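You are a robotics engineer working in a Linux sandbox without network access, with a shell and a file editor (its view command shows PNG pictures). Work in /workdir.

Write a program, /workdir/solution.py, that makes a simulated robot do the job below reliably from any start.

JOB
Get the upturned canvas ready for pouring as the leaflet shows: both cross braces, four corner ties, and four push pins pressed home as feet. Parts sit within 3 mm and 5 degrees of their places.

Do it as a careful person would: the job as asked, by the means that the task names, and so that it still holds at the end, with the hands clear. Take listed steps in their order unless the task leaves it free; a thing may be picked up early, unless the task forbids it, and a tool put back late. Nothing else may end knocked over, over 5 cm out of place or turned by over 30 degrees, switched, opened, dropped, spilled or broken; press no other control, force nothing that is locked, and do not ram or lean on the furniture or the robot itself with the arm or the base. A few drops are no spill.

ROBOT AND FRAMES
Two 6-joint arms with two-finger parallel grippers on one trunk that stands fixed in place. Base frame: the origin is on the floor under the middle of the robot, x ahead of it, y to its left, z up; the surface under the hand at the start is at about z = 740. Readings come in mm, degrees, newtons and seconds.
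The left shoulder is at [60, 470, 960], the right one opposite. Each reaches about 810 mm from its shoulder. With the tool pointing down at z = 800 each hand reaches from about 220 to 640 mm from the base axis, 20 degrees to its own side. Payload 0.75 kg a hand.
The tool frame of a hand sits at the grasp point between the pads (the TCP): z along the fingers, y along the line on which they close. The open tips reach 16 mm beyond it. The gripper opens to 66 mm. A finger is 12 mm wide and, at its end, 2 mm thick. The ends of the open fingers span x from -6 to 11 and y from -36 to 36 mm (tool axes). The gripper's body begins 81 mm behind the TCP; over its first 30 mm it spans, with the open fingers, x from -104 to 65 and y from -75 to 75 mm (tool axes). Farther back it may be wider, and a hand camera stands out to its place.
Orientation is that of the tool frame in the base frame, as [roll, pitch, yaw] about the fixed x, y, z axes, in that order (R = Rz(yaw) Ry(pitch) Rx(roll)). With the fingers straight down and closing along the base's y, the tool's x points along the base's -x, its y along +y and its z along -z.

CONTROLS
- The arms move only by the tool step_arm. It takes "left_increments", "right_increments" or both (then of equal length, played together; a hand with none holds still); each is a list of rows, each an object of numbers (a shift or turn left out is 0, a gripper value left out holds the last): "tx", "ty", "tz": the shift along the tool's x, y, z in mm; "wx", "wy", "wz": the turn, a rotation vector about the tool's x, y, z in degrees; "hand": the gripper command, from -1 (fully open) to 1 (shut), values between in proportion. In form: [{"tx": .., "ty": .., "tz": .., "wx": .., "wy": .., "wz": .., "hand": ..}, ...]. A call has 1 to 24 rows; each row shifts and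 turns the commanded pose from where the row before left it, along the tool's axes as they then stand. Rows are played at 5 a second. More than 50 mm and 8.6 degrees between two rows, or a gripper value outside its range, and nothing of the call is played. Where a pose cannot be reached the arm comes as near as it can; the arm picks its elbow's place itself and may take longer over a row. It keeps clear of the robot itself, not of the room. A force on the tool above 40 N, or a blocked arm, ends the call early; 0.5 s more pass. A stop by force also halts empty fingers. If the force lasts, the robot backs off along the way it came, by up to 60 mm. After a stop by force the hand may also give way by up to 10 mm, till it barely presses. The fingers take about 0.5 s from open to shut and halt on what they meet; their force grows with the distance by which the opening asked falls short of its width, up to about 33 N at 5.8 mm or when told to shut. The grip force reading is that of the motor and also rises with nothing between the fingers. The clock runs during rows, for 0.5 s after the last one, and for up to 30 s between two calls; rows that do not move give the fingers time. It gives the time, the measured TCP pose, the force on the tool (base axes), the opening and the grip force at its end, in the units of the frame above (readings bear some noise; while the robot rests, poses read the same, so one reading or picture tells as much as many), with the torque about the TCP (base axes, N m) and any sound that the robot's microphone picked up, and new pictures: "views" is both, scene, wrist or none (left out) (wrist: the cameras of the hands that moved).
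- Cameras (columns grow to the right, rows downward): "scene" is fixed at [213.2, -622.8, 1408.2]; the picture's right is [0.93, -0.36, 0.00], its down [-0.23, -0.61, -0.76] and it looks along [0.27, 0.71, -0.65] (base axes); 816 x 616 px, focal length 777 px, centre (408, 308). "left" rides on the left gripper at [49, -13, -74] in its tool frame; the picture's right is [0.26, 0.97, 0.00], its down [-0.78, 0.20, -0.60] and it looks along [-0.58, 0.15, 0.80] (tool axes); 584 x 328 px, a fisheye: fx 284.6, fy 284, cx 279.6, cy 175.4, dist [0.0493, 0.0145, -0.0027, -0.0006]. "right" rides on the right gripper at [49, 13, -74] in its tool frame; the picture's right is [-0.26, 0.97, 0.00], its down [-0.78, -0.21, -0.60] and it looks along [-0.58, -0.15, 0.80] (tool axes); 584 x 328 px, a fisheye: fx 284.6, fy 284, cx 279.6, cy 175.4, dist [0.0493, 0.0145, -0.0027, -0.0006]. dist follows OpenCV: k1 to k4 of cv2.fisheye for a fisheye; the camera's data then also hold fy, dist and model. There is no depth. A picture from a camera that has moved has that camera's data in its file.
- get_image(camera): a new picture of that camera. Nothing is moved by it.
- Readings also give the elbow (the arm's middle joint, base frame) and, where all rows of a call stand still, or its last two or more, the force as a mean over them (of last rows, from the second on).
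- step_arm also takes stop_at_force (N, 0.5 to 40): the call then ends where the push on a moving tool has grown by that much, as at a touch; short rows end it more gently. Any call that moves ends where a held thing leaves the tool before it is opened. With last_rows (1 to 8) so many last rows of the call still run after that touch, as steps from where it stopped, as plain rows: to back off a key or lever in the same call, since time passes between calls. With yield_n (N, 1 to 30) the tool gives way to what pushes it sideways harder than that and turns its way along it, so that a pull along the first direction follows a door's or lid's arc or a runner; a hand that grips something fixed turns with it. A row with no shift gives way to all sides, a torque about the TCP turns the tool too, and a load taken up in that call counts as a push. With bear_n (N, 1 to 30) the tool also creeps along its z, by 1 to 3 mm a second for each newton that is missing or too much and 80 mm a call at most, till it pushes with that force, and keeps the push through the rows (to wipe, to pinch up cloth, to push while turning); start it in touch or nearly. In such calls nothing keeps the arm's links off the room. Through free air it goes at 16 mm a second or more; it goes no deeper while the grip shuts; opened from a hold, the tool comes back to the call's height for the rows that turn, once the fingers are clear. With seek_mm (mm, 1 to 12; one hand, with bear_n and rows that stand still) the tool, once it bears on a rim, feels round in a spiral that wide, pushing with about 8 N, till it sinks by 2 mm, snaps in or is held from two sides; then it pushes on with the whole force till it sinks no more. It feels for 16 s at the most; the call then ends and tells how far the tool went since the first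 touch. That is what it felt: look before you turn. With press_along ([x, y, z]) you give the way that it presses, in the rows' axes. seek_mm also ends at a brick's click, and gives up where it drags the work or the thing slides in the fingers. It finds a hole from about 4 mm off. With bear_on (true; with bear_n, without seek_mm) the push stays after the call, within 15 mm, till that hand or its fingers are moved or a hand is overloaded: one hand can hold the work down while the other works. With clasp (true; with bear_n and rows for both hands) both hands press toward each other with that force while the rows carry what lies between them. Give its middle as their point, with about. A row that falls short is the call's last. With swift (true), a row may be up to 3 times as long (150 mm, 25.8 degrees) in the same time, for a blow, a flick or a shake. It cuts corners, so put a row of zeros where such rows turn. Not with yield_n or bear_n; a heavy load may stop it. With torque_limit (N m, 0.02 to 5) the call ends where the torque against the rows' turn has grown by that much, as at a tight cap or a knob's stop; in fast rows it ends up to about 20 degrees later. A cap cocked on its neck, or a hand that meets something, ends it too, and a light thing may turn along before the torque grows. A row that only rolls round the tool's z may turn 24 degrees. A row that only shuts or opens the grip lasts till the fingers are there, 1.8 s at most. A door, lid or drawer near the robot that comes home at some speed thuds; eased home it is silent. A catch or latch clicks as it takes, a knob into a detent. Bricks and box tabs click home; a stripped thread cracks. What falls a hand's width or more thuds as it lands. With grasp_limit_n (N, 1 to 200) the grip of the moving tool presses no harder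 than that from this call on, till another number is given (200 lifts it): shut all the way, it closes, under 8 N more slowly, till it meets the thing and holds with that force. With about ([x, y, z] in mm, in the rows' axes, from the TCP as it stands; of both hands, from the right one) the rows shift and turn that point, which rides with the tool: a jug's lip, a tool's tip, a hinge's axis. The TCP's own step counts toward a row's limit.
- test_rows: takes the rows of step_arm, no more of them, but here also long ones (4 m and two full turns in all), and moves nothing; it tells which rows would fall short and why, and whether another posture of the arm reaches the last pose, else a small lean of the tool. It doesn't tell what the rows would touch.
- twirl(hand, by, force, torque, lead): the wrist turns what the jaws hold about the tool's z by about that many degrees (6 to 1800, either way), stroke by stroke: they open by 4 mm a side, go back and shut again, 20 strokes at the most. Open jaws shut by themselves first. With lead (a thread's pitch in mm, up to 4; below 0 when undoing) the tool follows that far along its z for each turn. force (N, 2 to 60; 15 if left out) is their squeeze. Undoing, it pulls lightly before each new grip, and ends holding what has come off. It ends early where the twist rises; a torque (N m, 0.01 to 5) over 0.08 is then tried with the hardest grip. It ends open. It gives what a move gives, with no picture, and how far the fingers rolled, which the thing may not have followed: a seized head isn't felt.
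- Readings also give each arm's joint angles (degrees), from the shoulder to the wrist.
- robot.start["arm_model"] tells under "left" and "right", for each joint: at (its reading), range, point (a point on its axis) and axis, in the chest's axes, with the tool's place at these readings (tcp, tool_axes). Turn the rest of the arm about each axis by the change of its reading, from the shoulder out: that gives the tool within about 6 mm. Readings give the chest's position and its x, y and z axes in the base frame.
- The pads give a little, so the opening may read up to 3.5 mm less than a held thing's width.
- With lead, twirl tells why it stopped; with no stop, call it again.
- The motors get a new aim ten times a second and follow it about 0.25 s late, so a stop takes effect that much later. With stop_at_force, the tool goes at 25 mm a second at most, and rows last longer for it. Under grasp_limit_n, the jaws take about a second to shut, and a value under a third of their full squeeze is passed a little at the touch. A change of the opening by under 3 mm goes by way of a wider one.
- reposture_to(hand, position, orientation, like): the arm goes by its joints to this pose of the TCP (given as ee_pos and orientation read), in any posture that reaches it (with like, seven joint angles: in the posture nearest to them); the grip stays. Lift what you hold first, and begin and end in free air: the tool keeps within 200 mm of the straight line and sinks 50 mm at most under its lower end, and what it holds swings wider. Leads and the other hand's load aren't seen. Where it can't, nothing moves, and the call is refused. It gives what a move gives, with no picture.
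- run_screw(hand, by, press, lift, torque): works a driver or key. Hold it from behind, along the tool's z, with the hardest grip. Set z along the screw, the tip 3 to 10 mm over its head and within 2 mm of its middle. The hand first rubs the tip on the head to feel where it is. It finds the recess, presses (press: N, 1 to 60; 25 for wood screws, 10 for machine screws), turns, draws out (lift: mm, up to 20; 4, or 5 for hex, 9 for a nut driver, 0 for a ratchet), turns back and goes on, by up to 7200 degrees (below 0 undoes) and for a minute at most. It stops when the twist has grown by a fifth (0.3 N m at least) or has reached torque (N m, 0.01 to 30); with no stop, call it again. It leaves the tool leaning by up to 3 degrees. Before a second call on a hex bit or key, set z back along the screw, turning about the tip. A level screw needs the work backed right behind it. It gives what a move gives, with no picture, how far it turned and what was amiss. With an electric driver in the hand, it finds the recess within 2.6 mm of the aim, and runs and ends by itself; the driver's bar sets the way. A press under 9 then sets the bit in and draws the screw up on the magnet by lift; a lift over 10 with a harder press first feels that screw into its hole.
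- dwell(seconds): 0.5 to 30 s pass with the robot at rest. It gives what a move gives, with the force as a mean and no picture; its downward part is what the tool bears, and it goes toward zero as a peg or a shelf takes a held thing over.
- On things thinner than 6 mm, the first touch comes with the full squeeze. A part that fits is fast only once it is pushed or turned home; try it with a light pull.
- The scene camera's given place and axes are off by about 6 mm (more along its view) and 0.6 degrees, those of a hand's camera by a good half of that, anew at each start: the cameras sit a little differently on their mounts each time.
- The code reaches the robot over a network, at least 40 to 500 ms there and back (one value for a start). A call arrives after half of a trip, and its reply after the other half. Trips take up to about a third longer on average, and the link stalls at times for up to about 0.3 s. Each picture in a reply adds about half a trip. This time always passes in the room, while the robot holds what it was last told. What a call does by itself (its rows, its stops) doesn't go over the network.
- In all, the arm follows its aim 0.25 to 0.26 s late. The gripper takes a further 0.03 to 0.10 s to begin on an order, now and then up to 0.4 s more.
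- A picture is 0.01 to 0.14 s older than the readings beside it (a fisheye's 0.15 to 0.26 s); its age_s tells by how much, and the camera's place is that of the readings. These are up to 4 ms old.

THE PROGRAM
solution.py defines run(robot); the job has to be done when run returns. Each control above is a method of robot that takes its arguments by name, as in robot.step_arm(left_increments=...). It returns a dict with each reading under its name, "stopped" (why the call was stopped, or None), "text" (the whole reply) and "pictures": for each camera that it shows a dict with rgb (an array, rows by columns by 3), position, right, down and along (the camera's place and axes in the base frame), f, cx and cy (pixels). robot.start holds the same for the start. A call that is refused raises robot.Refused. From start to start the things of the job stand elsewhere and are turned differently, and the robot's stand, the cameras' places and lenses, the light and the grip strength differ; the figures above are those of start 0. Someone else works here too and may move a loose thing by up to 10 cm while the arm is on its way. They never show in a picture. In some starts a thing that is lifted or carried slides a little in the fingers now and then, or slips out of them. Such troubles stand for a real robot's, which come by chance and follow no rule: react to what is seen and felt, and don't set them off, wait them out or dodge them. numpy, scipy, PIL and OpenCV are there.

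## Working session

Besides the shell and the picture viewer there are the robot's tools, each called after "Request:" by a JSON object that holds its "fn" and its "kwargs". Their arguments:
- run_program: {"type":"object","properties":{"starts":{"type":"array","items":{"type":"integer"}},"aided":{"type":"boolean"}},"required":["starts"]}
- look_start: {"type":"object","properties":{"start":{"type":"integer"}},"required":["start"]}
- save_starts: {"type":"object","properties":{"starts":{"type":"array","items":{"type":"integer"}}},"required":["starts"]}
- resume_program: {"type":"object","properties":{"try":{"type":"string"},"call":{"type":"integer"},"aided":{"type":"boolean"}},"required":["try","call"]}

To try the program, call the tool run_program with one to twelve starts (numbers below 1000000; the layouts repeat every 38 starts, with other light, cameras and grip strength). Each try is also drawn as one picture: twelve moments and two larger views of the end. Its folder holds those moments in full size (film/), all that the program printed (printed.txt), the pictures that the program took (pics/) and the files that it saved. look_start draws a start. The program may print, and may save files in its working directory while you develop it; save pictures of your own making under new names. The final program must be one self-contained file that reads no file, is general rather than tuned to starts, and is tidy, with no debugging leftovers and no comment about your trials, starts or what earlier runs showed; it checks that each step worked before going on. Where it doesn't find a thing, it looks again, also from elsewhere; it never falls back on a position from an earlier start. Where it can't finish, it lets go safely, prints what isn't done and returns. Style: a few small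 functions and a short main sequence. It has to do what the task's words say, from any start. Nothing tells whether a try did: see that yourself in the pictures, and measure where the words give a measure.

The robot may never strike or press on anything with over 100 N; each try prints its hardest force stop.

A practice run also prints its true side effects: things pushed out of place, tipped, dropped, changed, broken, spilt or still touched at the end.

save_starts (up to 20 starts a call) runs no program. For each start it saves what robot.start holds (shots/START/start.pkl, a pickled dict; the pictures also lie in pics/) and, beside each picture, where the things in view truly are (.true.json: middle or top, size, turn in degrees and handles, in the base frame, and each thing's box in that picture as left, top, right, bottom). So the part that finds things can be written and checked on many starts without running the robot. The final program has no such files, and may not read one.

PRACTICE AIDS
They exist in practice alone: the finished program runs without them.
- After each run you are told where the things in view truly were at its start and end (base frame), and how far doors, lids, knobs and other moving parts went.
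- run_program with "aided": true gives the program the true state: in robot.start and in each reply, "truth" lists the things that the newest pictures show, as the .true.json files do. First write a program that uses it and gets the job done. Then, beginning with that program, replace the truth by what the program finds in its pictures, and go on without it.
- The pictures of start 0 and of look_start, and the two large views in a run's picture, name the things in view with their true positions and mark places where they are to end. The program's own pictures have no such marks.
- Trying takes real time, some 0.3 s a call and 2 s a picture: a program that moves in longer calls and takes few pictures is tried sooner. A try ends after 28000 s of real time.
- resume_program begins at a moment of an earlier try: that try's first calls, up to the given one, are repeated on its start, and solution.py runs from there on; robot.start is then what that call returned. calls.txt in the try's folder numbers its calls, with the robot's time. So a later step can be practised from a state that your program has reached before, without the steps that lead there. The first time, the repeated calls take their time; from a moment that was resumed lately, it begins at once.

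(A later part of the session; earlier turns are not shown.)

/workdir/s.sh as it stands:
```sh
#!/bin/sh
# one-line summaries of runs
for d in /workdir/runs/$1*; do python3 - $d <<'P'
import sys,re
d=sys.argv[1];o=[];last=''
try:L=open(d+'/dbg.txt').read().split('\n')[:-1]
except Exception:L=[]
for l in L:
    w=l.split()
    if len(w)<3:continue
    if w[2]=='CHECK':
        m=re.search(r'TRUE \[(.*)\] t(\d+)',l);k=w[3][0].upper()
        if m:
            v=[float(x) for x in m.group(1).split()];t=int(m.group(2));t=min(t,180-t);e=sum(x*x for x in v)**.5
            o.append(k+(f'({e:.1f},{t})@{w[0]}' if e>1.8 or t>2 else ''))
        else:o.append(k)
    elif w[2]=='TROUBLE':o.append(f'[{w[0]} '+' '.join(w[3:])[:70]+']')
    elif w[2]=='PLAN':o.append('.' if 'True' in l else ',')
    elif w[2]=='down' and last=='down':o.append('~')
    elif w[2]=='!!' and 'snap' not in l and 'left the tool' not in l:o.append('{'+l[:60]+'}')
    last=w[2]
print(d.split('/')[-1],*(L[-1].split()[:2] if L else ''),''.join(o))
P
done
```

Request:
{"fn": "run_program", "kwargs": {"starts": [114,115,116,117,118,119,120,121,122,123,124,125]}}

```text
start 114: the program ran to its end; ended at 1111 s after 440 calls; force stops 0; side effects: none; picture: runs/047_start114/film.png
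truly, at the start (base frame, mm): upturned canvas middle [412.0, -4.0, 759.0], turned -1.0 degrees; cross brace middle [435.0, 148.0, 751.0], turned -180.0 degrees; cross brace middle [435.0, 196.0, 751.0], turned -180.0 degrees; corner tie middle [317.0, -197.0, 750.0], turned -119.0 degrees; corner tie middle [534.0, -215.0, 750.0], turned -145.0 degrees; corner tie middle [461.0, -196.0, 750.0], turned -89.0 degrees; corner tie middle [551.0, -103.0, 750.0], turned 94.0 degrees; red push pin middle [659.0, 285.0, 749.0], turned -118.0 degrees; red push pin middle [574.0, 168.0, 753.0], turned -57.0 degrees; red push pin middle [272.0, 210.0, 749.0], turned 110.0 degrees; red push pin middle [605.0, 241.0, 749.0], turned 88.0 degrees; prep board middle [435.0, 2.0, 748.0], turned -90.0 degrees; yellow t-shirt middle [412.0, 380.0, 763.0], its own corners (two of the hem, then the upper outer ends) [[321.0, 389.0, 742.0], [370.0, 311.0, 755.0], [437.0, 279.0, 751.0], [410.0, 487.0, 741.0]], the middle of its top edge [503.0, 316.0, 754.0], 24% lying open; purple t-shirt middle [399.0, -397.0, 761.0], its own corners (two of the hem, then the upper outer ends) [[356.0, -405.0, 745.0], [342.0, -378.0, 742.0], [385.0, -442.0, 741.0], [342.0, -324.0, 741.0]], the middle of its top edge [438.0, -408.0, 746.0], 27% lying open; leaflet middle [693.0, 2.0, 873.0], turned -90.0 degrees
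truly, at the end (base frame, mm): upturned canvas middle [412.0, -4.0, 759.0], turned -1.0 degrees; cross brace middle [412.0, -4.0, 760.0], turned 89.0 degrees; cross brace middle [415.0, 124.0, 751.0], turned 179.0 degrees; corner tie middle [317.0, -197.0, 750.0], turned -119.0 degrees; corner tie middle [534.0, -215.0, 750.0], turned -145.0 degrees; corner tie middle [461.0, -196.0, 750.0], turned -89.0 degrees; corner tie middle [551.0, -103.0, 750.0], turned 94.0 degrees; red push pin middle [659.0, 285.0, 749.0], turned -118.0 degrees; red push pin middle [574.0, 167.0, 753.0], turned -61.0 degrees; red push pin middle [272.0, 210.0, 749.0], turned 110.0 degrees; red push pin middle [605.0, 241.0, 749.0], turned 88.0 degrees; teal paint jar middle [350.0, -600.0, 772.0], turned -100.0 degrees; purple t-shirt middle [399.0, -397.0, 761.0], its own corners (two of the hem, then the upper outer ends) [[356.0, -405.0, 745.0], [342.0, -378.0, 742.0], [385.0, -442.0, 741.0], [342.0, -324.0, 741.0]], the middle of its top edge [438.0, -408.0, 746.0], 27% lying open; gold paint jar middle [335.0, -685.0, 772.0], turned -83.0 degrees; yellow t-shirt middle [412.0, 380.0, 763.0], its own corners (two of the hem, then the upper outer ends) [[321.0, 389.0, 742.0], [370.0, 311.0, 755.0], [437.0, 279.0, 751.0], [410.0, 487.0, 741.0]], the middle of its top edge [503.0, 316.0, 754.0], 24% lying open; pink paint jar middle [425.0, -665.0, 772.0], turned -87.0 degrees
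Not fitted: upper brace, tie, tie, tie, tie, pin, pin, pin, pin
What went wrong: stopped in row 10 (left hand): the held thing left the tool; the commanded pose is now the measured one; no upper brace can be reached

start 115: the program ran to its end; ended at 1642 s after 740 calls; force stops 0; side effects: none; picture: runs/047_start115/film.png
truly, at the start (base frame, mm): upturned canvas middle [485.0, -48.0, 759.0], turned -90.0 degrees; cross brace middle [485.0, 98.0, 751.0], turned -180.0 degrees; cross brace middle [485.0, 146.0, 751.0], turned -180.0 degrees; corner tie middle [407.0, -246.0, 750.0], turned -87.0 degrees; corner tie middle [450.0, -221.0, 750.0], turned 81.0 degrees; corner tie middle [511.0, -246.0, 750.0], turned -89.0 degrees; corner tie middle [346.0, -225.0, 749.0], turned -81.0 degrees; red push pin middle [347.0, 42.0, 752.0], turned -57.0 degrees; red push pin middle [323.0, 97.0, 749.0], turned 31.0 degrees; red push pin middle [374.0, 112.0, 755.0], turned -173.0 degrees; red push pin middle [362.0, 160.0, 755.0], turned -176.0 degrees; prep board middle [485.0, -48.0, 748.0], turned -90.0 degrees; yellow t-shirt middle [462.0, 330.0, 763.0], its own corners (two of the hem, then the upper outer ends) [[371.0, 339.0, 742.0], [420.0, 261.0, 755.0], [487.0, 229.0, 751.0], [460.0, 437.0, 741.0]], the middle of its top edge [553.0, 266.0, 754.0], 24% lying open; purple t-shirt middle [449.0, -447.0, 761.0], its own corners (two of the hem, then the upper outer ends) [[406.0, -455.0, 745.0], [392.0, -428.0, 742.0], [435.0, -492.0, 741.0], [392.0, -374.0, 741.0]], the middle of its top edge [488.0, -458.0, 746.0], 27% lying open
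truly, at the end (base frame, mm): upturned canvas middle [483.0, -52.0, 759.0], turned -91.0 degrees; cross brace middle [483.0, -52.0, 760.0], turned 89.0 degrees; cross brace middle [483.0, -52.0, 760.0], turned 179.0 degrees; corner tie middle [417.0, 15.0, 769.0], turned 43.0 degrees; corner tie middle [550.0, 13.0, 769.0], turned 134.0 degrees; corner tie middle [416.0, -117.0, 769.0], turned 134.0 degrees; corner tie middle [548.0, -118.0, 769.0], turned -136.0 degrees; red push pin middle [389.0, -142.0, 775.0], turned -27.0 degrees; red push pin middle [392.0, 42.0, 775.0], turned -148.0 degrees; red push pin middle [573.0, -145.0, 775.0], turned 62.0 degrees; red push pin middle [576.0, 39.0, 775.0], turned -103.0 degrees; teal paint jar middle [400.0, -650.0, 772.0], turned -100.0 degrees; purple t-shirt middle [449.0, -447.0, 761.0], its own corners (two of the hem, then the upper outer ends) [[406.0, -455.0, 745.0], [392.0, -428.0, 742.0], [435.0, -492.0, 741.0], [392.0, -374.0, 741.0]], the middle of its top edge [488.0, -458.0, 746.0], 27% lying open; gold paint jar middle [385.0, -735.0, 772.0], turned -83.0 degrees; yellow t-shirt middle [462.0, 330.0, 763.0], its own corners (two of the hem, then the upper outer ends) [[371.0, 339.0, 742.0], [420.0, 261.0, 755.0], [487.0, 229.0, 751.0], [460.0, 437.0, 741.0]], the middle of its top edge [553.0, 266.0, 754.0], 24% lying open; pink paint jar middle [475.0, -715.0, 772.0], turned -87.0 degrees
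truly, parts that move: brown carton left bottom flap turns from 90 (shut) to 0 (open) degrees: 0 at the start, 0 to 0 on the way, 0 at the end
Both braces, four ties and four pins are in place.

start 116: the program ran to its end; ended at 1170 s after 652 calls; force stops 0; side effects: none; picture: runs/047_start116/film.png
truly, at the start (base frame, mm): upturned canvas middle [385.0, -48.0, 759.0], turned -90.0 degrees; cross brace middle [385.0, 98.0, 751.0], turned -180.0 degrees; cross brace middle [385.0, 146.0, 751.0], turned -180.0 degrees; corner tie middle [272.0, -226.0, 750.0], turned 50.0 degrees; corner tie middle [359.0, -246.0, 750.0], turned -92.0 degrees; corner tie middle [411.0, -246.0, 750.0], turned -89.0 degrees; corner tie middle [463.0, -246.0, 750.0], turned -94.0 degrees; red push pin middle [237.0, 168.0, 749.0], turned 57.0 degrees; red push pin middle [236.0, 105.0, 749.0], turned 93.0 degrees; red push pin middle [531.0, 178.0, 753.0], turned -84.0 degrees; red push pin middle [483.0, 323.0, 749.0], turned -20.0 degrees; prep board middle [385.0, -48.0, 748.0], turned -90.0 degrees; purple t-shirt middle [349.0, -447.0, 761.0], its own corners (two of the hem, then the upper outer ends) [[306.0, -455.0, 745.0], [292.0, -428.0, 742.0], [335.0, -492.0, 741.0], [292.0, -374.0, 741.0]], the middle of its top edge [388.0, -458.0, 746.0], 27% lying open; yellow t-shirt middle [362.0, 330.0, 763.0], its own corners (two of the hem, then the upper outer ends) [[271.0, 339.0, 742.0], [320.0, 261.0, 755.0], [387.0, 229.0, 751.0], [360.0, 437.0, 741.0]], the middle of its top edge [453.0, 266.0, 754.0], 24% lying open; leaflet middle [643.0, -48.0, 873.0], turned -90.0 degrees; folded teal t-shirt middle [600.0, -429.0, 770.0], turned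 -89.0 degrees
truly, at the end (base frame, mm): upturned canvas middle [386.0, -48.0, 759.0], turned -90.0 degrees; cross brace middle [386.0, -48.0, 760.0], turned -90.0 degrees; cross brace middle [386.0, -48.0, 760.0], turned 0.0 degrees; corner tie middle [320.0, -115.0, 769.0], turned -45.0 degrees; corner tie middle [320.0, 18.0, 769.0], turned 45.0 degrees; corner tie middle [451.0, 18.0, 769.0], turned -45.0 degrees; corner tie middle [452.0, -113.0, 769.0], turned -135.0 degrees; red push pin middle [295.0, -141.0, 775.0], turned 116.0 degrees; red push pin middle [478.0, -140.0, 775.0], turned 63.0 degrees; red push pin middle [294.0, 43.0, 775.0], turned 117.0 degrees; red push pin middle [478.0, 44.0, 775.0], turned -116.0 degrees; purple t-shirt middle [349.0, -447.0, 761.0], its own corners (two of the hem, then the upper outer ends) [[306.0, -455.0, 745.0], [292.0, -428.0, 742.0], [335.0, -492.0, 741.0], [292.0, -374.0, 741.0]], the middle of its top edge [388.0, -458.0, 746.0], 27% lying open; teal paint jar middle [300.0, -650.0, 772.0], turned -100.0 degrees; yellow t-shirt middle [362.0, 330.0, 763.0], its own corners (two of the hem, then the upper outer ends) [[271.0, 339.0, 742.0], [320.0, 261.0, 755.0], [387.0, 229.0, 751.0], [360.0, 437.0, 741.0]], the middle of its top edge [453.0, 266.0, 754.0], 24% lying open; pink paint jar middle [375.0, -715.0, 772.0], turned -87.0 degrees; gold paint jar middle [285.0, -735.0, 772.0], turned -83.0 degrees
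Both braces, four ties and four pins are in place.

start 117: the program ran to its end; ended at 1891 s after 867 calls; force stops 0; side effects: none; picture: runs/047_start117/film.png
truly, at the start (base frame, mm): upturned canvas middle [385.0, -48.0, 759.0], turned -90.0 degrees; cross brace middle [385.0, 98.0, 751.0], turned -180.0 degrees; cross brace middle [385.0, 146.0, 751.0], turned -180.0 degrees; corner tie middle [280.0, -223.0, 750.0], turned 79.0 degrees; corner tie middle [340.0, -267.0, 750.0], turned 110.0 degrees; corner tie middle [411.0, -246.0, 750.0], turned -89.0 degrees; corner tie middle [463.0, -246.0, 750.0], turned -94.0 degrees; red push pin middle [221.0, -40.0, 749.0], turned 122.0 degrees; red push pin middle [603.0, 259.0, 749.0], turned -52.0 degrees; red push pin middle [542.0, 197.0, 749.0], turned -119.0 degrees; prep board middle [385.0, -48.0, 748.0], turned -90.0 degrees; yellow t-shirt middle [362.0, 330.0, 763.0], its own corners (two of the hem, then the upper outer ends) [[271.0, 339.0, 742.0], [320.0, 261.0, 755.0], [387.0, 229.0, 751.0], [360.0, 437.0, 741.0]], the middle of its top edge [453.0, 266.0, 754.0], 24% lying open; leaflet middle [650.0, -61.0, 873.0], turned -90.0 degrees; purple t-shirt middle [349.0, -447.0, 761.0], its own corners (two of the hem, then the upper outer ends) [[306.0, -455.0, 745.0], [292.0, -428.0, 742.0], [335.0, -492.0, 741.0], [292.0, -374.0, 741.0]], the middle of its top edge [388.0, -458.0, 746.0], 27% lying open
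truly, at the end (base frame, mm): upturned canvas middle [377.0, -49.0, 759.0], turned -90.0 degrees; cross brace middle [377.0, -49.0, 760.0], turned 90.0 degrees; cross brace middle [377.0, -49.0, 760.0], turned 0.0 degrees; corner tie middle [310.0, -115.0, 769.0], turned 134.0 degrees; corner tie middle [443.0, 17.0, 769.0], turned -46.0 degrees; corner tie middle [311.0, 17.0, 769.0], turned 44.0 degrees; corner tie middle [442.0, -115.0, 769.0], turned -135.0 degrees; red push pin middle [285.0, -141.0, 775.0], turned -9.0 degrees; red push pin middle [469.0, -141.0, 775.0], turned 60.0 degrees; red push pin middle [469.0, 42.0, 775.0], turned -85.0 degrees; red push pin middle [285.0, 43.0, 775.0], turned -146.0 degrees; purple t-shirt middle [349.0, -447.0, 761.0], its own corners (two of the hem, then the upper outer ends) [[306.0, -455.0, 745.0], [292.0, -428.0, 742.0], [335.0, -492.0, 741.0], [292.0, -374.0, 741.0]], the middle of its top edge [388.0, -458.0, 746.0], 27% lying open; teal paint jar middle [300.0, -650.0, 772.0], turned -100.0 degrees; yellow t-shirt middle [362.0, 330.0, 763.0], its own corners (two of the hem, then the upper outer ends) [[271.0, 339.0, 742.0], [320.0, 261.0, 755.0], [387.0, 229.0, 751.0], [360.0, 437.0, 741.0]], the middle of its top edge [453.0, 266.0, 754.0], 24% lying open; pink paint jar middle [375.0, -715.0, 772.0], turned -87.0 degrees; gold paint jar middle [285.0, -735.0, 772.0], turned -83.0 degrees
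Both braces, four ties and four pins are in place.

start 118: the program ran to its end; ended at 1456 s after 884 calls; force stops 0; side effects: none; picture: runs/047_start118/film.png
truly, at the start (base frame, mm): upturned canvas middle [435.0, 2.0, 759.0], turned -90.0 degrees; cross brace middle [435.0, 148.0, 751.0], turned 180.0 degrees; cross brace middle [435.0, 196.0, 751.0], turned 180.0 degrees; corner tie middle [328.0, -233.0, 750.0], turned 152.0 degrees; corner tie middle [354.0, -139.0, 750.0], turned 8.0 degrees; corner tie middle [461.0, -196.0, 750.0], turned -89.0 degrees; corner tie middle [513.0, -196.0, 750.0], turned -94.0 degrees; red push pin middle [357.0, 246.0, 767.0], turned 90.0 degrees; red push pin middle [632.0, 360.0, 749.0], turned 20.0 degrees; red push pin middle [301.0, 213.0, 752.0], turned -104.0 degrees; red push pin middle [533.0, 355.0, 749.0], turned 99.0 degrees; prep board middle [435.0, 2.0, 748.0], turned -90.0 degrees; yellow t-shirt middle [412.0, 380.0, 763.0], its own corners (two of the hem, then the upper outer ends) [[321.0, 389.0, 742.0], [370.0, 311.0, 755.0], [437.0, 279.0, 751.0], [410.0, 487.0, 741.0]], the middle of its top edge [503.0, 316.0, 754.0], 24% lying open; leaflet middle [684.0, 11.0, 873.0], turned -89.0 degrees; purple t-shirt middle [399.0, -397.0, 761.0], its own corners (two of the hem, then the upper outer ends) [[356.0, -405.0, 745.0], [342.0, -378.0, 742.0], [385.0, -442.0, 741.0], [342.0, -324.0, 741.0]], the middle of its top edge [438.0, -408.0, 746.0], 27% lying open
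truly, at the end (base frame, mm): upturned canvas middle [434.0, 1.0, 759.0], turned -90.0 degrees; cross brace middle [434.0, 0.0, 760.0], turned 90.0 degrees; cross brace middle [434.0, 1.0, 760.0], turned 0.0 degrees; corner tie middle [369.0, -66.0, 769.0], turned 135.0 degrees; corner tie middle [368.0, 66.0, 769.0], turned 45.0 degrees; corner tie middle [500.0, 67.0, 769.0], turned 135.0 degrees; corner tie middle [500.0, -65.0, 769.0], turned -135.0 degrees; red push pin middle [526.0, 93.0, 776.0], turned -41.0 degrees; red push pin middle [526.0, -91.0, 775.0], turned 63.0 degrees; red push pin middle [341.0, 92.0, 775.0], turned -35.0 degrees; red push pin middle [342.0, -92.0, 775.0], turned -145.0 degrees; teal paint jar middle [350.0, -600.0, 772.0], turned -100.0 degrees; gold paint jar middle [335.0, -685.0, 772.0], turned -83.0 degrees; yellow t-shirt middle [412.0, 380.0, 763.0], its own corners (two of the hem, then the upper outer ends) [[321.0, 389.0, 742.0], [370.0, 311.0, 755.0], [437.0, 279.0, 751.0], [410.0, 487.0, 741.0]], the middle of its top edge [503.0, 316.0, 754.0], 24% lying open; purple t-shirt middle [399.0, -397.0, 761.0], its own corners (two of the hem, then the upper outer ends) [[356.0, -405.0, 745.0], [342.0, -378.0, 742.0], [385.0, -442.0, 741.0], [342.0, -324.0, 741.0]], the middle of its top edge [438.0, -408.0, 746.0], 27% lying open; pink paint jar middle [425.0, -665.0, 772.0], turned -87.0 degrees
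Both braces, four ties and four pins are in place.

start 119: the program ran to its end; ended at 1365 s after 735 calls; force stops 0; side effects: none; picture: runs/047_start119/film.png
truly, at the start (base frame, mm): upturned canvas middle [435.0, 2.0, 759.0], turned -90.0 degrees; cross brace middle [435.0, 148.0, 751.0], turned -180.0 degrees; cross brace middle [435.0, 196.0, 751.0], turned -180.0 degrees; corner tie middle [357.0, -196.0, 750.0], turned -87.0 degrees; corner tie middle [409.0, -196.0, 750.0], turned -92.0 degrees; corner tie middle [461.0, -196.0, 750.0], turned -89.0 degrees; corner tie middle [512.0, -233.0, 750.0], turned 89.0 degrees; red push pin middle [271.0, -30.0, 749.0], turned 115.0 degrees; red push pin middle [634.0, 291.0, 749.0], turned -51.0 degrees; red push pin middle [586.0, 235.0, 759.0], turned 122.0 degrees; red push pin middle [548.0, 202.0, 755.0], turned -128.0 degrees; yellow t-shirt middle [412.0, 380.0, 763.0], its own corners (two of the hem, then the upper outer ends) [[321.0, 389.0, 742.0], [370.0, 311.0, 755.0], [437.0, 279.0, 751.0], [410.0, 487.0, 741.0]], the middle of its top edge [503.0, 316.0, 754.0], 24% lying open; prep board middle [435.0, 2.0, 748.0], turned -90.0 degrees
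truly, at the end (base frame, mm): upturned canvas middle [436.0, -1.0, 759.0], turned -89.0 degrees; cross brace middle [436.0, -1.0, 760.0], turned 91.0 degrees; cross brace middle [436.0, -1.0, 760.0], turned -179.0 degrees; corner tie middle [502.0, -66.0, 769.0], turned -134.0 degrees; corner tie middle [501.0, 66.0, 769.0], turned -44.0 degrees; corner tie middle [370.0, -68.0, 769.0], turned 136.0 degrees; corner tie middle [369.0, 65.0, 769.0], turned 46.0 degrees; red push pin middle [527.0, 93.0, 775.0], turned -116.0 degrees; red push pin middle [343.0, 90.0, 775.0], turned 25.0 degrees; red push pin middle [345.0, -94.0, 775.0], turned 141.0 degrees; red push pin middle [529.0, -91.0, 775.0], turned 99.0 degrees; teal paint jar middle [350.0, -600.0, 772.0], turned -100.0 degrees; purple t-shirt middle [399.0, -397.0, 761.0], its own corners (two of the hem, then the upper outer ends) [[356.0, -405.0, 745.0], [342.0, -378.0, 742.0], [385.0, -442.0, 741.0], [342.0, -324.0, 741.0]], the middle of its top edge [438.0, -408.0, 746.0], 27% lying open; gold paint jar middle [335.0, -685.0, 772.0], turned -83.0 degrees; yellow t-shirt middle [412.0, 380.0, 763.0], its own corners (two of the hem, then the upper outer ends) [[321.0, 389.0, 742.0], [370.0, 311.0, 755.0], [437.0, 279.0, 751.0], [410.0, 487.0, 741.0]], the middle of its top edge [503.0, 316.0, 754.0], 24% lying open; pink paint jar middle [425.0, -665.0, 772.0], turned -87.0 degrees
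Both braces, four ties and four pins are in place.

start 120: the program ran to its end; ended at 1461 s after 691 calls; force stops 0; side effects: none; picture: runs/047_start120/film.png
truly, at the start (base frame, mm): upturned canvas middle [408.0, 0.0, 759.0], turned 88.0 degrees; cross brace middle [435.0, 148.0, 751.0], turned -180.0 degrees; cross brace middle [435.0, 196.0, 751.0], turned -180.0 degrees; corner tie middle [303.0, -196.0, 750.0], turned -113.0 degrees; corner tie middle [409.0, -196.0, 750.0], turned -92.0 degrees; corner tie middle [461.0, -196.0, 750.0], turned -89.0 degrees; corner tie middle [513.0, -196.0, 750.0], turned -94.0 degrees; red push pin middle [674.0, 277.0, 749.0], turned -56.0 degrees; red push pin middle [581.0, 79.0, 749.0], turned 170.0 degrees; red push pin middle [560.0, 291.0, 749.0], turned -117.0 degrees; red push pin middle [588.0, 329.0, 749.0], turned -109.0 degrees; prep board middle [435.0, 2.0, 748.0], turned -90.0 degrees; yellow t-shirt middle [411.0, 380.0, 763.0], its own corners (two of the hem, then the upper outer ends) [[321.0, 389.0, 742.0], [370.0, 311.0, 755.0], [437.0, 279.0, 751.0], [410.0, 487.0, 741.0]], the middle of its top edge [503.0, 316.0, 754.0], 24% lying open; purple t-shirt middle [400.0, -397.0, 761.0], its own corners (two of the hem, then the upper outer ends) [[357.0, -405.0, 745.0], [342.0, -378.0, 742.0], [386.0, -442.0, 741.0], [342.0, -323.0, 741.0]], the middle of its top edge [438.0, -408.0, 746.0], 27% lying open; leaflet middle [699.0, -26.0, 873.0], turned -90.0 degrees
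truly, at the end (base frame, mm): upturned canvas middle [408.0, -3.0, 759.0], turned 88.0 degrees; cross brace middle [408.0, -3.0, 760.0], turned 88.0 degrees; cross brace middle [408.0, -3.0, 760.0], turned -2.0 degrees; corner tie middle [477.0, 61.0, 769.0], turned -47.0 degrees; corner tie middle [472.0, -71.0, 769.0], turned -137.0 degrees; corner tie middle [345.0, 65.0, 769.0], turned 43.0 degrees; corner tie middle [340.0, -66.0, 769.0], turned -47.0 degrees; red push pin middle [313.0, -91.0, 775.0], turned -125.0 degrees; red push pin middle [503.0, 86.0, 775.0], turned -49.0 degrees; red push pin middle [319.0, 93.0, 775.0], turned 11.0 degrees; teal paint jar middle [350.0, -600.0, 772.0], turned -100.0 degrees; purple t-shirt middle [400.0, -397.0, 761.0], its own corners (two of the hem, then the upper outer ends) [[357.0, -405.0, 745.0], [342.0, -378.0, 742.0], [386.0, -442.0, 741.0], [342.0, -323.0, 741.0]], the middle of its top edge [438.0, -408.0, 746.0], 27% lying open; gold paint jar middle [335.0, -685.0, 772.0], turned -83.0 degrees; yellow t-shirt middle [411.0, 380.0, 763.0], its own corners (two of the hem, then the upper outer ends) [[321.0, 389.0, 742.0], [370.0, 311.0, 755.0], [437.0, 279.0, 751.0], [410.0, 487.0, 741.0]], the middle of its top edge [503.0, 316.0, 754.0], 24% lying open; pink paint jar middle [425.0, -665.0, 772.0], turned -87.0 degrees; shipping label middle [570.0, -620.0, 815.0], turned -90.0 degrees
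Both braces, four ties and four pins are in place.

start 121: the program ran to its end; ended at 1261 s after 642 calls; force stops 0; side effects: none; picture: runs/047_start121/film.png
truly, at the start (base frame, mm): upturned canvas middle [435.0, 2.0, 759.0], turned -90.0 degrees; cross brace middle [435.0, 148.0, 751.0], turned -180.0 degrees; cross brace middle [435.0, 196.0, 751.0], turned -180.0 degrees; corner tie middle [357.0, -196.0, 750.0], turned -87.0 degrees; corner tie middle [409.0, -196.0, 750.0], turned -92.0 degrees; corner tie middle [495.0, -177.0, 750.0], turned 82.0 degrees; corner tie middle [297.0, -181.0, 750.0], turned -82.0 degrees; red push pin middle [274.0, 132.0, 749.0], turned 143.0 degrees; red push pin middle [559.0, 330.0, 749.0], turned 3.0 degrees; red push pin middle [623.0, 216.0, 750.0], turned 169.0 degrees; red push pin middle [580.0, 184.0, 749.0], turned -98.0 degrees; prep board middle [435.0, 2.0, 748.0], turned -90.0 degrees; yellow t-shirt middle [412.0, 380.0, 763.0], its own corners (two of the hem, then the upper outer ends) [[321.0, 389.0, 742.0], [370.0, 311.0, 755.0], [437.0, 279.0, 751.0], [410.0, 487.0, 741.0]], the middle of its top edge [503.0, 316.0, 754.0], 24% lying open; leaflet middle [696.0, -13.0, 873.0], turned -91.0 degrees; purple t-shirt middle [399.0, -397.0, 761.0], its own corners (two of the hem, then the upper outer ends) [[356.0, -405.0, 745.0], [342.0, -378.0, 742.0], [385.0, -442.0, 741.0], [342.0, -324.0, 741.0]], the middle of its top edge [438.0, -408.0, 746.0], 27% lying open
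truly, at the end (base frame, mm): upturned canvas middle [435.0, 1.0, 759.0], turned -89.0 degrees; cross brace middle [435.0, 1.0, 760.0], turned 91.0 degrees; cross brace middle [435.0, 1.0, 760.0], turned 1.0 degrees; corner tie middle [502.0, -64.0, 769.0], turned 46.0 degrees; corner tie middle [368.0, 67.0, 769.0], turned 46.0 degrees; corner tie middle [500.0, 68.0, 769.0], turned 135.0 degrees; corner tie middle [370.0, -66.0, 769.0], turned 136.0 degrees; red push pin middle [526.0, 94.0, 775.0], turned -117.0 degrees; red push pin middle [344.0, -92.0, 775.0], turned -96.0 degrees; red push pin middle [342.0, 92.0, 775.0], turned 39.0 degrees; teal paint jar middle [350.0, -600.0, 772.0], turned -100.0 degrees; purple t-shirt middle [399.0, -397.0, 761.0], its own corners (two of the hem, then the upper outer ends) [[356.0, -405.0, 745.0], [342.0, -378.0, 742.0], [385.0, -442.0, 741.0], [342.0, -324.0, 741.0]], the middle of its top edge [438.0, -408.0, 746.0], 27% lying open; gold paint jar middle [335.0, -685.0, 772.0], turned -83.0 degrees; yellow t-shirt middle [412.0, 380.0, 763.0], its own corners (two of the hem, then the upper outer ends) [[321.0, 389.0, 742.0], [370.0, 311.0, 755.0], [437.0, 279.0, 751.0], [410.0, 487.0, 741.0]], the middle of its top edge [503.0, 316.0, 754.0], 24% lying open; pink paint jar middle [425.0, -665.0, 772.0], turned -87.0 degrees; shipping label middle [570.0, -620.0, 815.0], turned -90.0 degrees
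Both braces, four ties and four pins are in place.

start 122: the program ran to its end; ended at 1275 s after 661 calls; force stops 0; side effects: none; picture: runs/047_start122/film.png
truly, at the start (base frame, mm): upturned canvas middle [435.0, 2.0, 759.0], turned -90.0 degrees; cross brace middle [435.0, 148.0, 751.0], turned 180.0 degrees; cross brace middle [435.0, 196.0, 751.0], turned 180.0 degrees; corner tie middle [357.0, -196.0, 750.0], turned -87.0 degrees; corner tie middle [403.0, -178.0, 750.0], turned 83.0 degrees; corner tie middle [509.0, -187.0, 750.0], turned -69.0 degrees; corner tie middle [303.0, -213.0, 750.0], turned -107.0 degrees; red push pin middle [559.0, 192.0, 755.0], turned 163.0 degrees; red push pin middle [529.0, 297.0, 749.0], turned -176.0 degrees; red push pin middle [313.0, 172.0, 755.0], turned -86.0 degrees; red push pin middle [669.0, 277.0, 749.0], turned -20.0 degrees; prep board middle [435.0, 2.0, 748.0], turned -90.0 degrees; yellow t-shirt middle [412.0, 380.0, 763.0], its own corners (two of the hem, then the upper outer ends) [[321.0, 389.0, 742.0], [370.0, 311.0, 755.0], [437.0, 279.0, 751.0], [410.0, 487.0, 741.0]], the middle of its top edge [503.0, 316.0, 754.0], 24% lying open; leaflet middle [693.0, 2.0, 873.0], turned -90.0 degrees
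truly, at the end (base frame, mm): upturned canvas middle [438.0, 2.0, 759.0], turned -90.0 degrees; cross brace middle [438.0, 2.0, 760.0], turned 90.0 degrees; cross brace middle [438.0, 2.0, 760.0], turned 180.0 degrees; corner tie middle [504.0, -64.0, 769.0], turned 45.0 degrees; corner tie middle [504.0, 68.0, 769.0], turned 135.0 degrees; corner tie middle [372.0, -64.0, 769.0], turned 135.0 degrees; corner tie middle [372.0, 68.0, 769.0], turned 45.0 degrees; red push pin middle [346.0, 94.0, 775.0], turned 57.0 degrees; red push pin middle [530.0, -90.0, 775.0], turned 105.0 degrees; red push pin middle [530.0, 94.0, 775.0], turned 116.0 degrees; red push pin middle [346.0, -90.0, 775.0], turned -23.0 degrees; teal paint jar middle [350.0, -600.0, 772.0], turned -100.0 degrees; purple t-shirt middle [399.0, -397.0, 761.0], its own corners (two of the hem, then the upper outer ends) [[356.0, -405.0, 745.0], [342.0, -378.0, 742.0], [385.0, -442.0, 741.0], [342.0, -324.0, 741.0]], the middle of its top edge [438.0, -408.0, 746.0], 27% lying open; gold paint jar middle [335.0, -685.0, 772.0], turned -83.0 degrees; yellow t-shirt middle [412.0, 380.0, 763.0], its own corners (two of the hem, then the upper outer ends) [[321.0, 389.0, 742.0], [370.0, 311.0, 755.0], [437.0, 279.0, 751.0], [410.0, 487.0, 741.0]], the middle of its top edge [503.0, 316.0, 754.0], 24% lying open; pink paint jar middle [425.0, -665.0, 772.0], turned -87.0 degrees
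Both braces, four ties and four pins are in place.

start 123: the program ran to its end; ended at 1720 s after 866 calls; force stops 0; side effects: none; picture: runs/047_start123/film.png
truly, at the start (base frame, mm): upturned canvas middle [435.0, 2.0, 759.0], turned -90.0 degrees; cross brace middle [435.0, 148.0, 751.0], turned 180.0 degrees; cross brace middle [435.0, 196.0, 751.0], turned 180.0 degrees; corner tie middle [357.0, -196.0, 750.0], turned -87.0 degrees; corner tie middle [409.0, -196.0, 750.0], turned -92.0 degrees; corner tie middle [461.0, -196.0, 750.0], turned -89.0 degrees; corner tie middle [535.0, -174.0, 750.0], turned 88.0 degrees; red push pin middle [278.0, 47.0, 749.0], turned 23.0 degrees; red push pin middle [274.0, 236.0, 749.0], turned 119.0 degrees; red push pin middle [634.0, 251.0, 749.0], turned -57.0 degrees; red push pin middle [669.0, 274.0, 749.0], turned -103.0 degrees; prep board middle [435.0, 2.0, 748.0], turned -90.0 degrees; yellow t-shirt middle [412.0, 380.0, 763.0], its own corners (two of the hem, then the upper outer ends) [[321.0, 389.0, 742.0], [370.0, 311.0, 755.0], [437.0, 279.0, 751.0], [410.0, 487.0, 741.0]], the middle of its top edge [503.0, 316.0, 754.0], 24% lying open
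truly, at the end (base frame, mm): upturned canvas middle [436.0, 0.0, 759.0], turned -90.0 degrees; cross brace middle [436.0, 0.0, 760.0], turned 90.0 degrees; cross brace middle [437.0, 0.0, 760.0], turned 180.0 degrees; corner tie middle [371.0, 66.0, 769.0], turned 45.0 degrees; corner tie middle [503.0, 66.0, 769.0], turned 135.0 degrees; corner tie middle [503.0, -67.0, 769.0], turned 45.0 degrees; corner tie middle [371.0, -66.0, 769.0], turned -45.0 degrees; red push pin middle [528.0, -92.0, 775.0], turned 63.0 degrees; red push pin middle [529.0, 92.0, 775.0], turned -128.0 degrees; red push pin middle [344.0, -92.0, 775.0], turned -42.0 degrees; red push pin middle [345.0, 92.0, 775.0], turned -126.0 degrees; teal paint jar middle [350.0, -600.0, 772.0], turned -100.0 degrees; purple t-shirt middle [399.0, -397.0, 761.0], its own corners (two of the hem, then the upper outer ends) [[356.0, -405.0, 745.0], [342.0, -378.0, 742.0], [385.0, -442.0, 741.0], [342.0, -324.0, 741.0]], the middle of its top edge [438.0, -408.0, 746.0], 27% lying open; gold paint jar middle [335.0, -685.0, 772.0], turned -83.0 degrees; yellow t-shirt middle [412.0, 380.0, 763.0], its own corners (two of the hem, then the upper outer ends) [[321.0, 389.0, 742.0], [370.0, 311.0, 755.0], [437.0, 279.0, 751.0], [410.0, 487.0, 741.0]], the middle of its top edge [503.0, 316.0, 754.0], 24% lying open; pink paint jar middle [425.0, -665.0, 772.0], turned -87.0 degrees
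truly, parts that move: brown carton left wall turns from 90 (shut) to 0 (open) degrees: 2 at the start, 2 to 2 on the way, 2 at the end
Both braces, four ties and four pins are in place.

start 124: the program ran to its end; ended at 1511 s after 694 calls; force stops 0; side effects: none; picture: runs/047_start124/film.png
truly, at the start (base frame, mm): upturned canvas middle [435.0, 2.0, 759.0], turned -90.0 degrees; cross brace middle [435.0, 148.0, 751.0], turned -180.0 degrees; cross brace middle [435.0, 196.0, 751.0], turned -180.0 degrees; corner tie middle [324.0, -216.0, 750.0], turned -93.0 degrees; corner tie middle [409.0, -196.0, 750.0], turned -92.0 degrees; corner tie middle [461.0, -196.0, 750.0], turned -89.0 degrees; corner tie middle [513.0, -196.0, 750.0], turned -94.0 degrees; red push pin middle [297.0, 25.0, 752.0], turned -43.0 degrees; red push pin middle [327.0, 131.0, 755.0], turned 42.0 degrees; red push pin middle [604.0, 318.0, 749.0], turned -63.0 degrees; red push pin middle [583.0, 193.0, 749.0], turned -64.0 degrees; yellow t-shirt middle [412.0, 380.0, 763.0], its own corners (two of the hem, then the upper outer ends) [[321.0, 389.0, 742.0], [370.0, 311.0, 755.0], [437.0, 279.0, 751.0], [410.0, 487.0, 741.0]], the middle of its top edge [503.0, 316.0, 754.0], 24% lying open; prep board middle [435.0, 2.0, 748.0], turned -90.0 degrees; purple t-shirt middle [399.0, -397.0, 761.0], its own corners (two of the hem, then the upper outer ends) [[356.0, -405.0, 745.0], [342.0, -378.0, 742.0], [385.0, -442.0, 741.0], [342.0, -324.0, 741.0]], the middle of its top edge [438.0, -408.0, 746.0], 27% lying open; leaflet middle [693.0, 2.0, 873.0], turned -90.0 degrees
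truly, at the end (base frame, mm): upturned canvas middle [438.0, 0.0, 759.0], turned -90.0 degrees; cross brace middle [439.0, 0.0, 760.0], turned 90.0 degrees; cross brace middle [439.0, 0.0, 760.0], turned 180.0 degrees; corner tie middle [505.0, 65.0, 769.0], turned -46.0 degrees; corner tie middle [373.0, 66.0, 769.0], turned 45.0 degrees; corner tie middle [504.0, -66.0, 769.0], turned 45.0 degrees; corner tie middle [372.0, -66.0, 769.0], turned 135.0 degrees; red push pin middle [531.0, 91.0, 775.0], turned -119.0 degrees; red push pin middle [345.0, -92.0, 775.0], turned 71.0 degrees; teal paint jar middle [350.0, -600.0, 772.0], turned -100.0 degrees; purple t-shirt middle [399.0, -397.0, 761.0], its own corners (two of the hem, then the upper outer ends) [[356.0, -405.0, 745.0], [342.0, -378.0, 742.0], [385.0, -442.0, 741.0], [342.0, -324.0, 741.0]], the middle of its top edge [438.0, -408.0, 746.0], 27% lying open; yellow t-shirt middle [412.0, 380.0, 763.0], its own corners (two of the hem, then the upper outer ends) [[321.0, 389.0, 742.0], [370.0, 311.0, 755.0], [437.0, 279.0, 751.0], [410.0, 487.0, 741.0]], the middle of its top edge [503.0, 316.0, 754.0], 24% lying open; gold paint jar middle [335.0, -685.0, 772.0], turned -83.0 degrees; pink paint jar middle [425.0, -665.0, 772.0], turned -87.0 degrees; shipping label middle [570.0, -620.0, 815.0], turned -90.0 degrees; label feeder middle [596.0, -620.0, 777.0], turned -90.0 degrees
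Both braces, four ties and four pins are in place.

start 125: the program ran to its end; ended at 1244 s after 636 calls; force stops 0; side effects: none; picture: runs/047_start125/film.png
truly, at the start (base frame, mm): upturned canvas middle [435.0, 2.0, 759.0], turned -90.0 degrees; cross brace middle [435.0, 148.0, 751.0], turned -180.0 degrees; cross brace middle [435.0, 196.0, 751.0], turned -180.0 degrees; corner tie middle [375.0, -174.0, 750.0], turned -117.0 degrees; corner tie middle [429.0, -210.0, 750.0], turned 89.0 degrees; corner tie middle [523.0, -201.0, 750.0], turned -15.0 degrees; corner tie middle [309.0, -170.0, 750.0], turned 85.0 degrees; red push pin middle [547.0, 217.0, 755.0], turned 115.0 degrees; red push pin middle [288.0, 155.0, 749.0], turned 104.0 degrees; red push pin middle [616.0, 253.0, 749.0], turned 108.0 degrees; red push pin middle [373.0, 248.0, 767.0], turned 117.0 degrees; yellow t-shirt middle [412.0, 380.0, 763.0], its own corners (two of the hem, then the upper outer ends) [[321.0, 389.0, 742.0], [370.0, 311.0, 755.0], [437.0, 279.0, 751.0], [410.0, 487.0, 741.0]], the middle of its top edge [503.0, 316.0, 754.0], 24% lying open; prep board middle [435.0, 2.0, 748.0], turned -90.0 degrees; purple t-shirt middle [399.0, -397.0, 761.0], its own corners (two of the hem, then the upper outer ends) [[356.0, -405.0, 745.0], [342.0, -378.0, 742.0], [385.0, -442.0, 741.0], [342.0, -324.0, 741.0]], the middle of its top edge [438.0, -408.0, 746.0], 27% lying open; leaflet middle [693.0, 2.0, 873.0], turned -90.0 degrees
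truly, at the end (base frame, mm): upturned canvas middle [437.0, -3.0, 759.0], turned -90.0 degrees; cross brace middle [437.0, -3.0, 760.0], turned 89.0 degrees; cross brace middle [437.0, -3.0, 760.0], turned 0.0 degrees; corner tie middle [370.0, -68.0, 769.0], turned -46.0 degrees; corner tie middle [371.0, 63.0, 769.0], turned -135.0 degrees; corner tie middle [502.0, -69.0, 769.0], turned 45.0 degrees; corner tie middle [503.0, 62.0, 769.0], turned 134.0 degrees; red push pin middle [344.0, -95.0, 775.0], turned 96.0 degrees; red push pin middle [528.0, -96.0, 775.0], turned 58.0 degrees; red push pin middle [346.0, 89.0, 775.0], turned 22.0 degrees; red push pin middle [530.0, 88.0, 775.0], turned 5.0 degrees; teal paint jar middle [350.0, -600.0, 772.0], turned -100.0 degrees; purple t-shirt middle [399.0, -397.0, 761.0], its own corners (two of the hem, then the upper outer ends) [[356.0, -405.0, 745.0], [342.0, -378.0, 742.0], [385.0, -442.0, 741.0], [342.0, -324.0, 741.0]], the middle of its top edge [438.0, -408.0, 746.0], 27% lying open; gold paint jar middle [335.0, -685.0, 772.0], turned -83.0 degrees; yellow t-shirt middle [412.0, 380.0, 763.0], its own corners (two of the hem, then the upper outer ends) [[321.0, 389.0, 742.0], [370.0, 311.0, 755.0], [437.0, 279.0, 751.0], [410.0, 487.0, 741.0]], the middle of its top edge [503.0, 316.0, 754.0], 24% lying open; pink paint jar middle [425.0, -665.0, 772.0], turned -87.0 degrees
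Both braces, four ties and four pins are in place.
```

```bash
cd /workdir; ./s.sh 047 | cut -c1-200; sed -n '/TROUBLE stopped/,/TROUBLE no upper/p' runs/047_start114/dbg.txt | grep -v "cross\| red \| pin " | cut -c1-150; ls runs/047_start114 | grep ck_1 | head -5; cd dev; python3 ov.py 047_start114 -150,-148,-144 3 0,0,584,328 0.9
```

```text
047_start114 439 1090s .L.[104 stopped in row 10 (left hand): the held thing left the tool; the comma][131 no upper brace can be reached][155 no upper brace can be reached].[181 no upper brace can be 
047_start115 739 1636s ..L.U,.T.[300 the canvas is no longer where it was seen].T.T.T..P..P,,...P,,.P
047_start116 651 1167s ....L...U,.T.[229 the tie is no longer where it was seen].T.T.T..P,,.P,,.P,,.P
047_start117 866 1886s .L..U,.T.T.T.T..[349 the fingers did not get round the pin]..[391 the fingers did not get round the pin].......[540 the fingers missed the pin],,.P,,,.P,.P,,..P
047_start118 883 1450s .L.[255 the upper brace would not go in].U,.T.T.T.T......P,,.P..P,,.P
047_start119 734 1360s ..L.[103 the upper brace is no longer where it was seen]..U,.T.T.T.T,,.P,,.P,,.[577 stopped in row 9 (left hand): the held thing left the tool; the comman]..P,,.P
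047_start120 690 1455s .L..U,.T.T.T.T,,.PP,,...P,,.P,,.P
047_start121 641 1255s .L..U,.T.T.T..T..P,,.P,,.P,,..P
047_start122 660 1269s .L.U,.T.T.T.T..P,,.P,,...P,,.P
047_start123 865 1716s .L.U,[160 the tie has slipped][161 stopped in row 1 (right hand): the held thing left the tool; the comma],[190 the tie is no longer where it was seen],.T.T.T.T,,.[481 the pin s
047_start124 693 1504s .L.U,.T.T.T.T,,.P,,.P,,.P,,[585 stopped in row 1 (left hand): the held thing left the tool; the comman]....P
047_start125 635 1238s .L..U,.T.[227 the tie is no longer where it was seen].T.T.T..P,,.P..P,.P
104 224s TROUBLE stopped in row 10 (left hand): the held thing left the tool; the commanded pose is now the measured one
109 231s calshot 549 0.98 [412.18   3.14 763.87  -0.02   0.1   -0.19]
131 274s board 0.65 [436.   8.] 1.0
131 274s leaflet 0.67 [608.04   7.   740.  ]
131 274s bar upper brace 0.91 0.82 [413.34 129.98 749.02] [ 0. -0.] 0
131 274s bar tie 0.91 0.83 [554.17 -96.04 748.23] [-0.   -0.01] 93
131 274s bar tie 0.91 0.89 [ 537.71 -209.59  748.15] [-0.  0.] 36
131 274s bar tie 0.89 0.97 [ 463.49 -190.66  748.9 ] [-0.01 -0.  ] 90
131 274s bar tie 0.85 0.97 [ 319.   -192.78  748.67] [-0.   -0.01] 63
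131 274s TROUBLE no upper brace can be reached
ck_1_104.pkl
ck_1_131.pkl
ck_1_155.pkl
ck_1_179.pkl
ck_1_181.pkl
```

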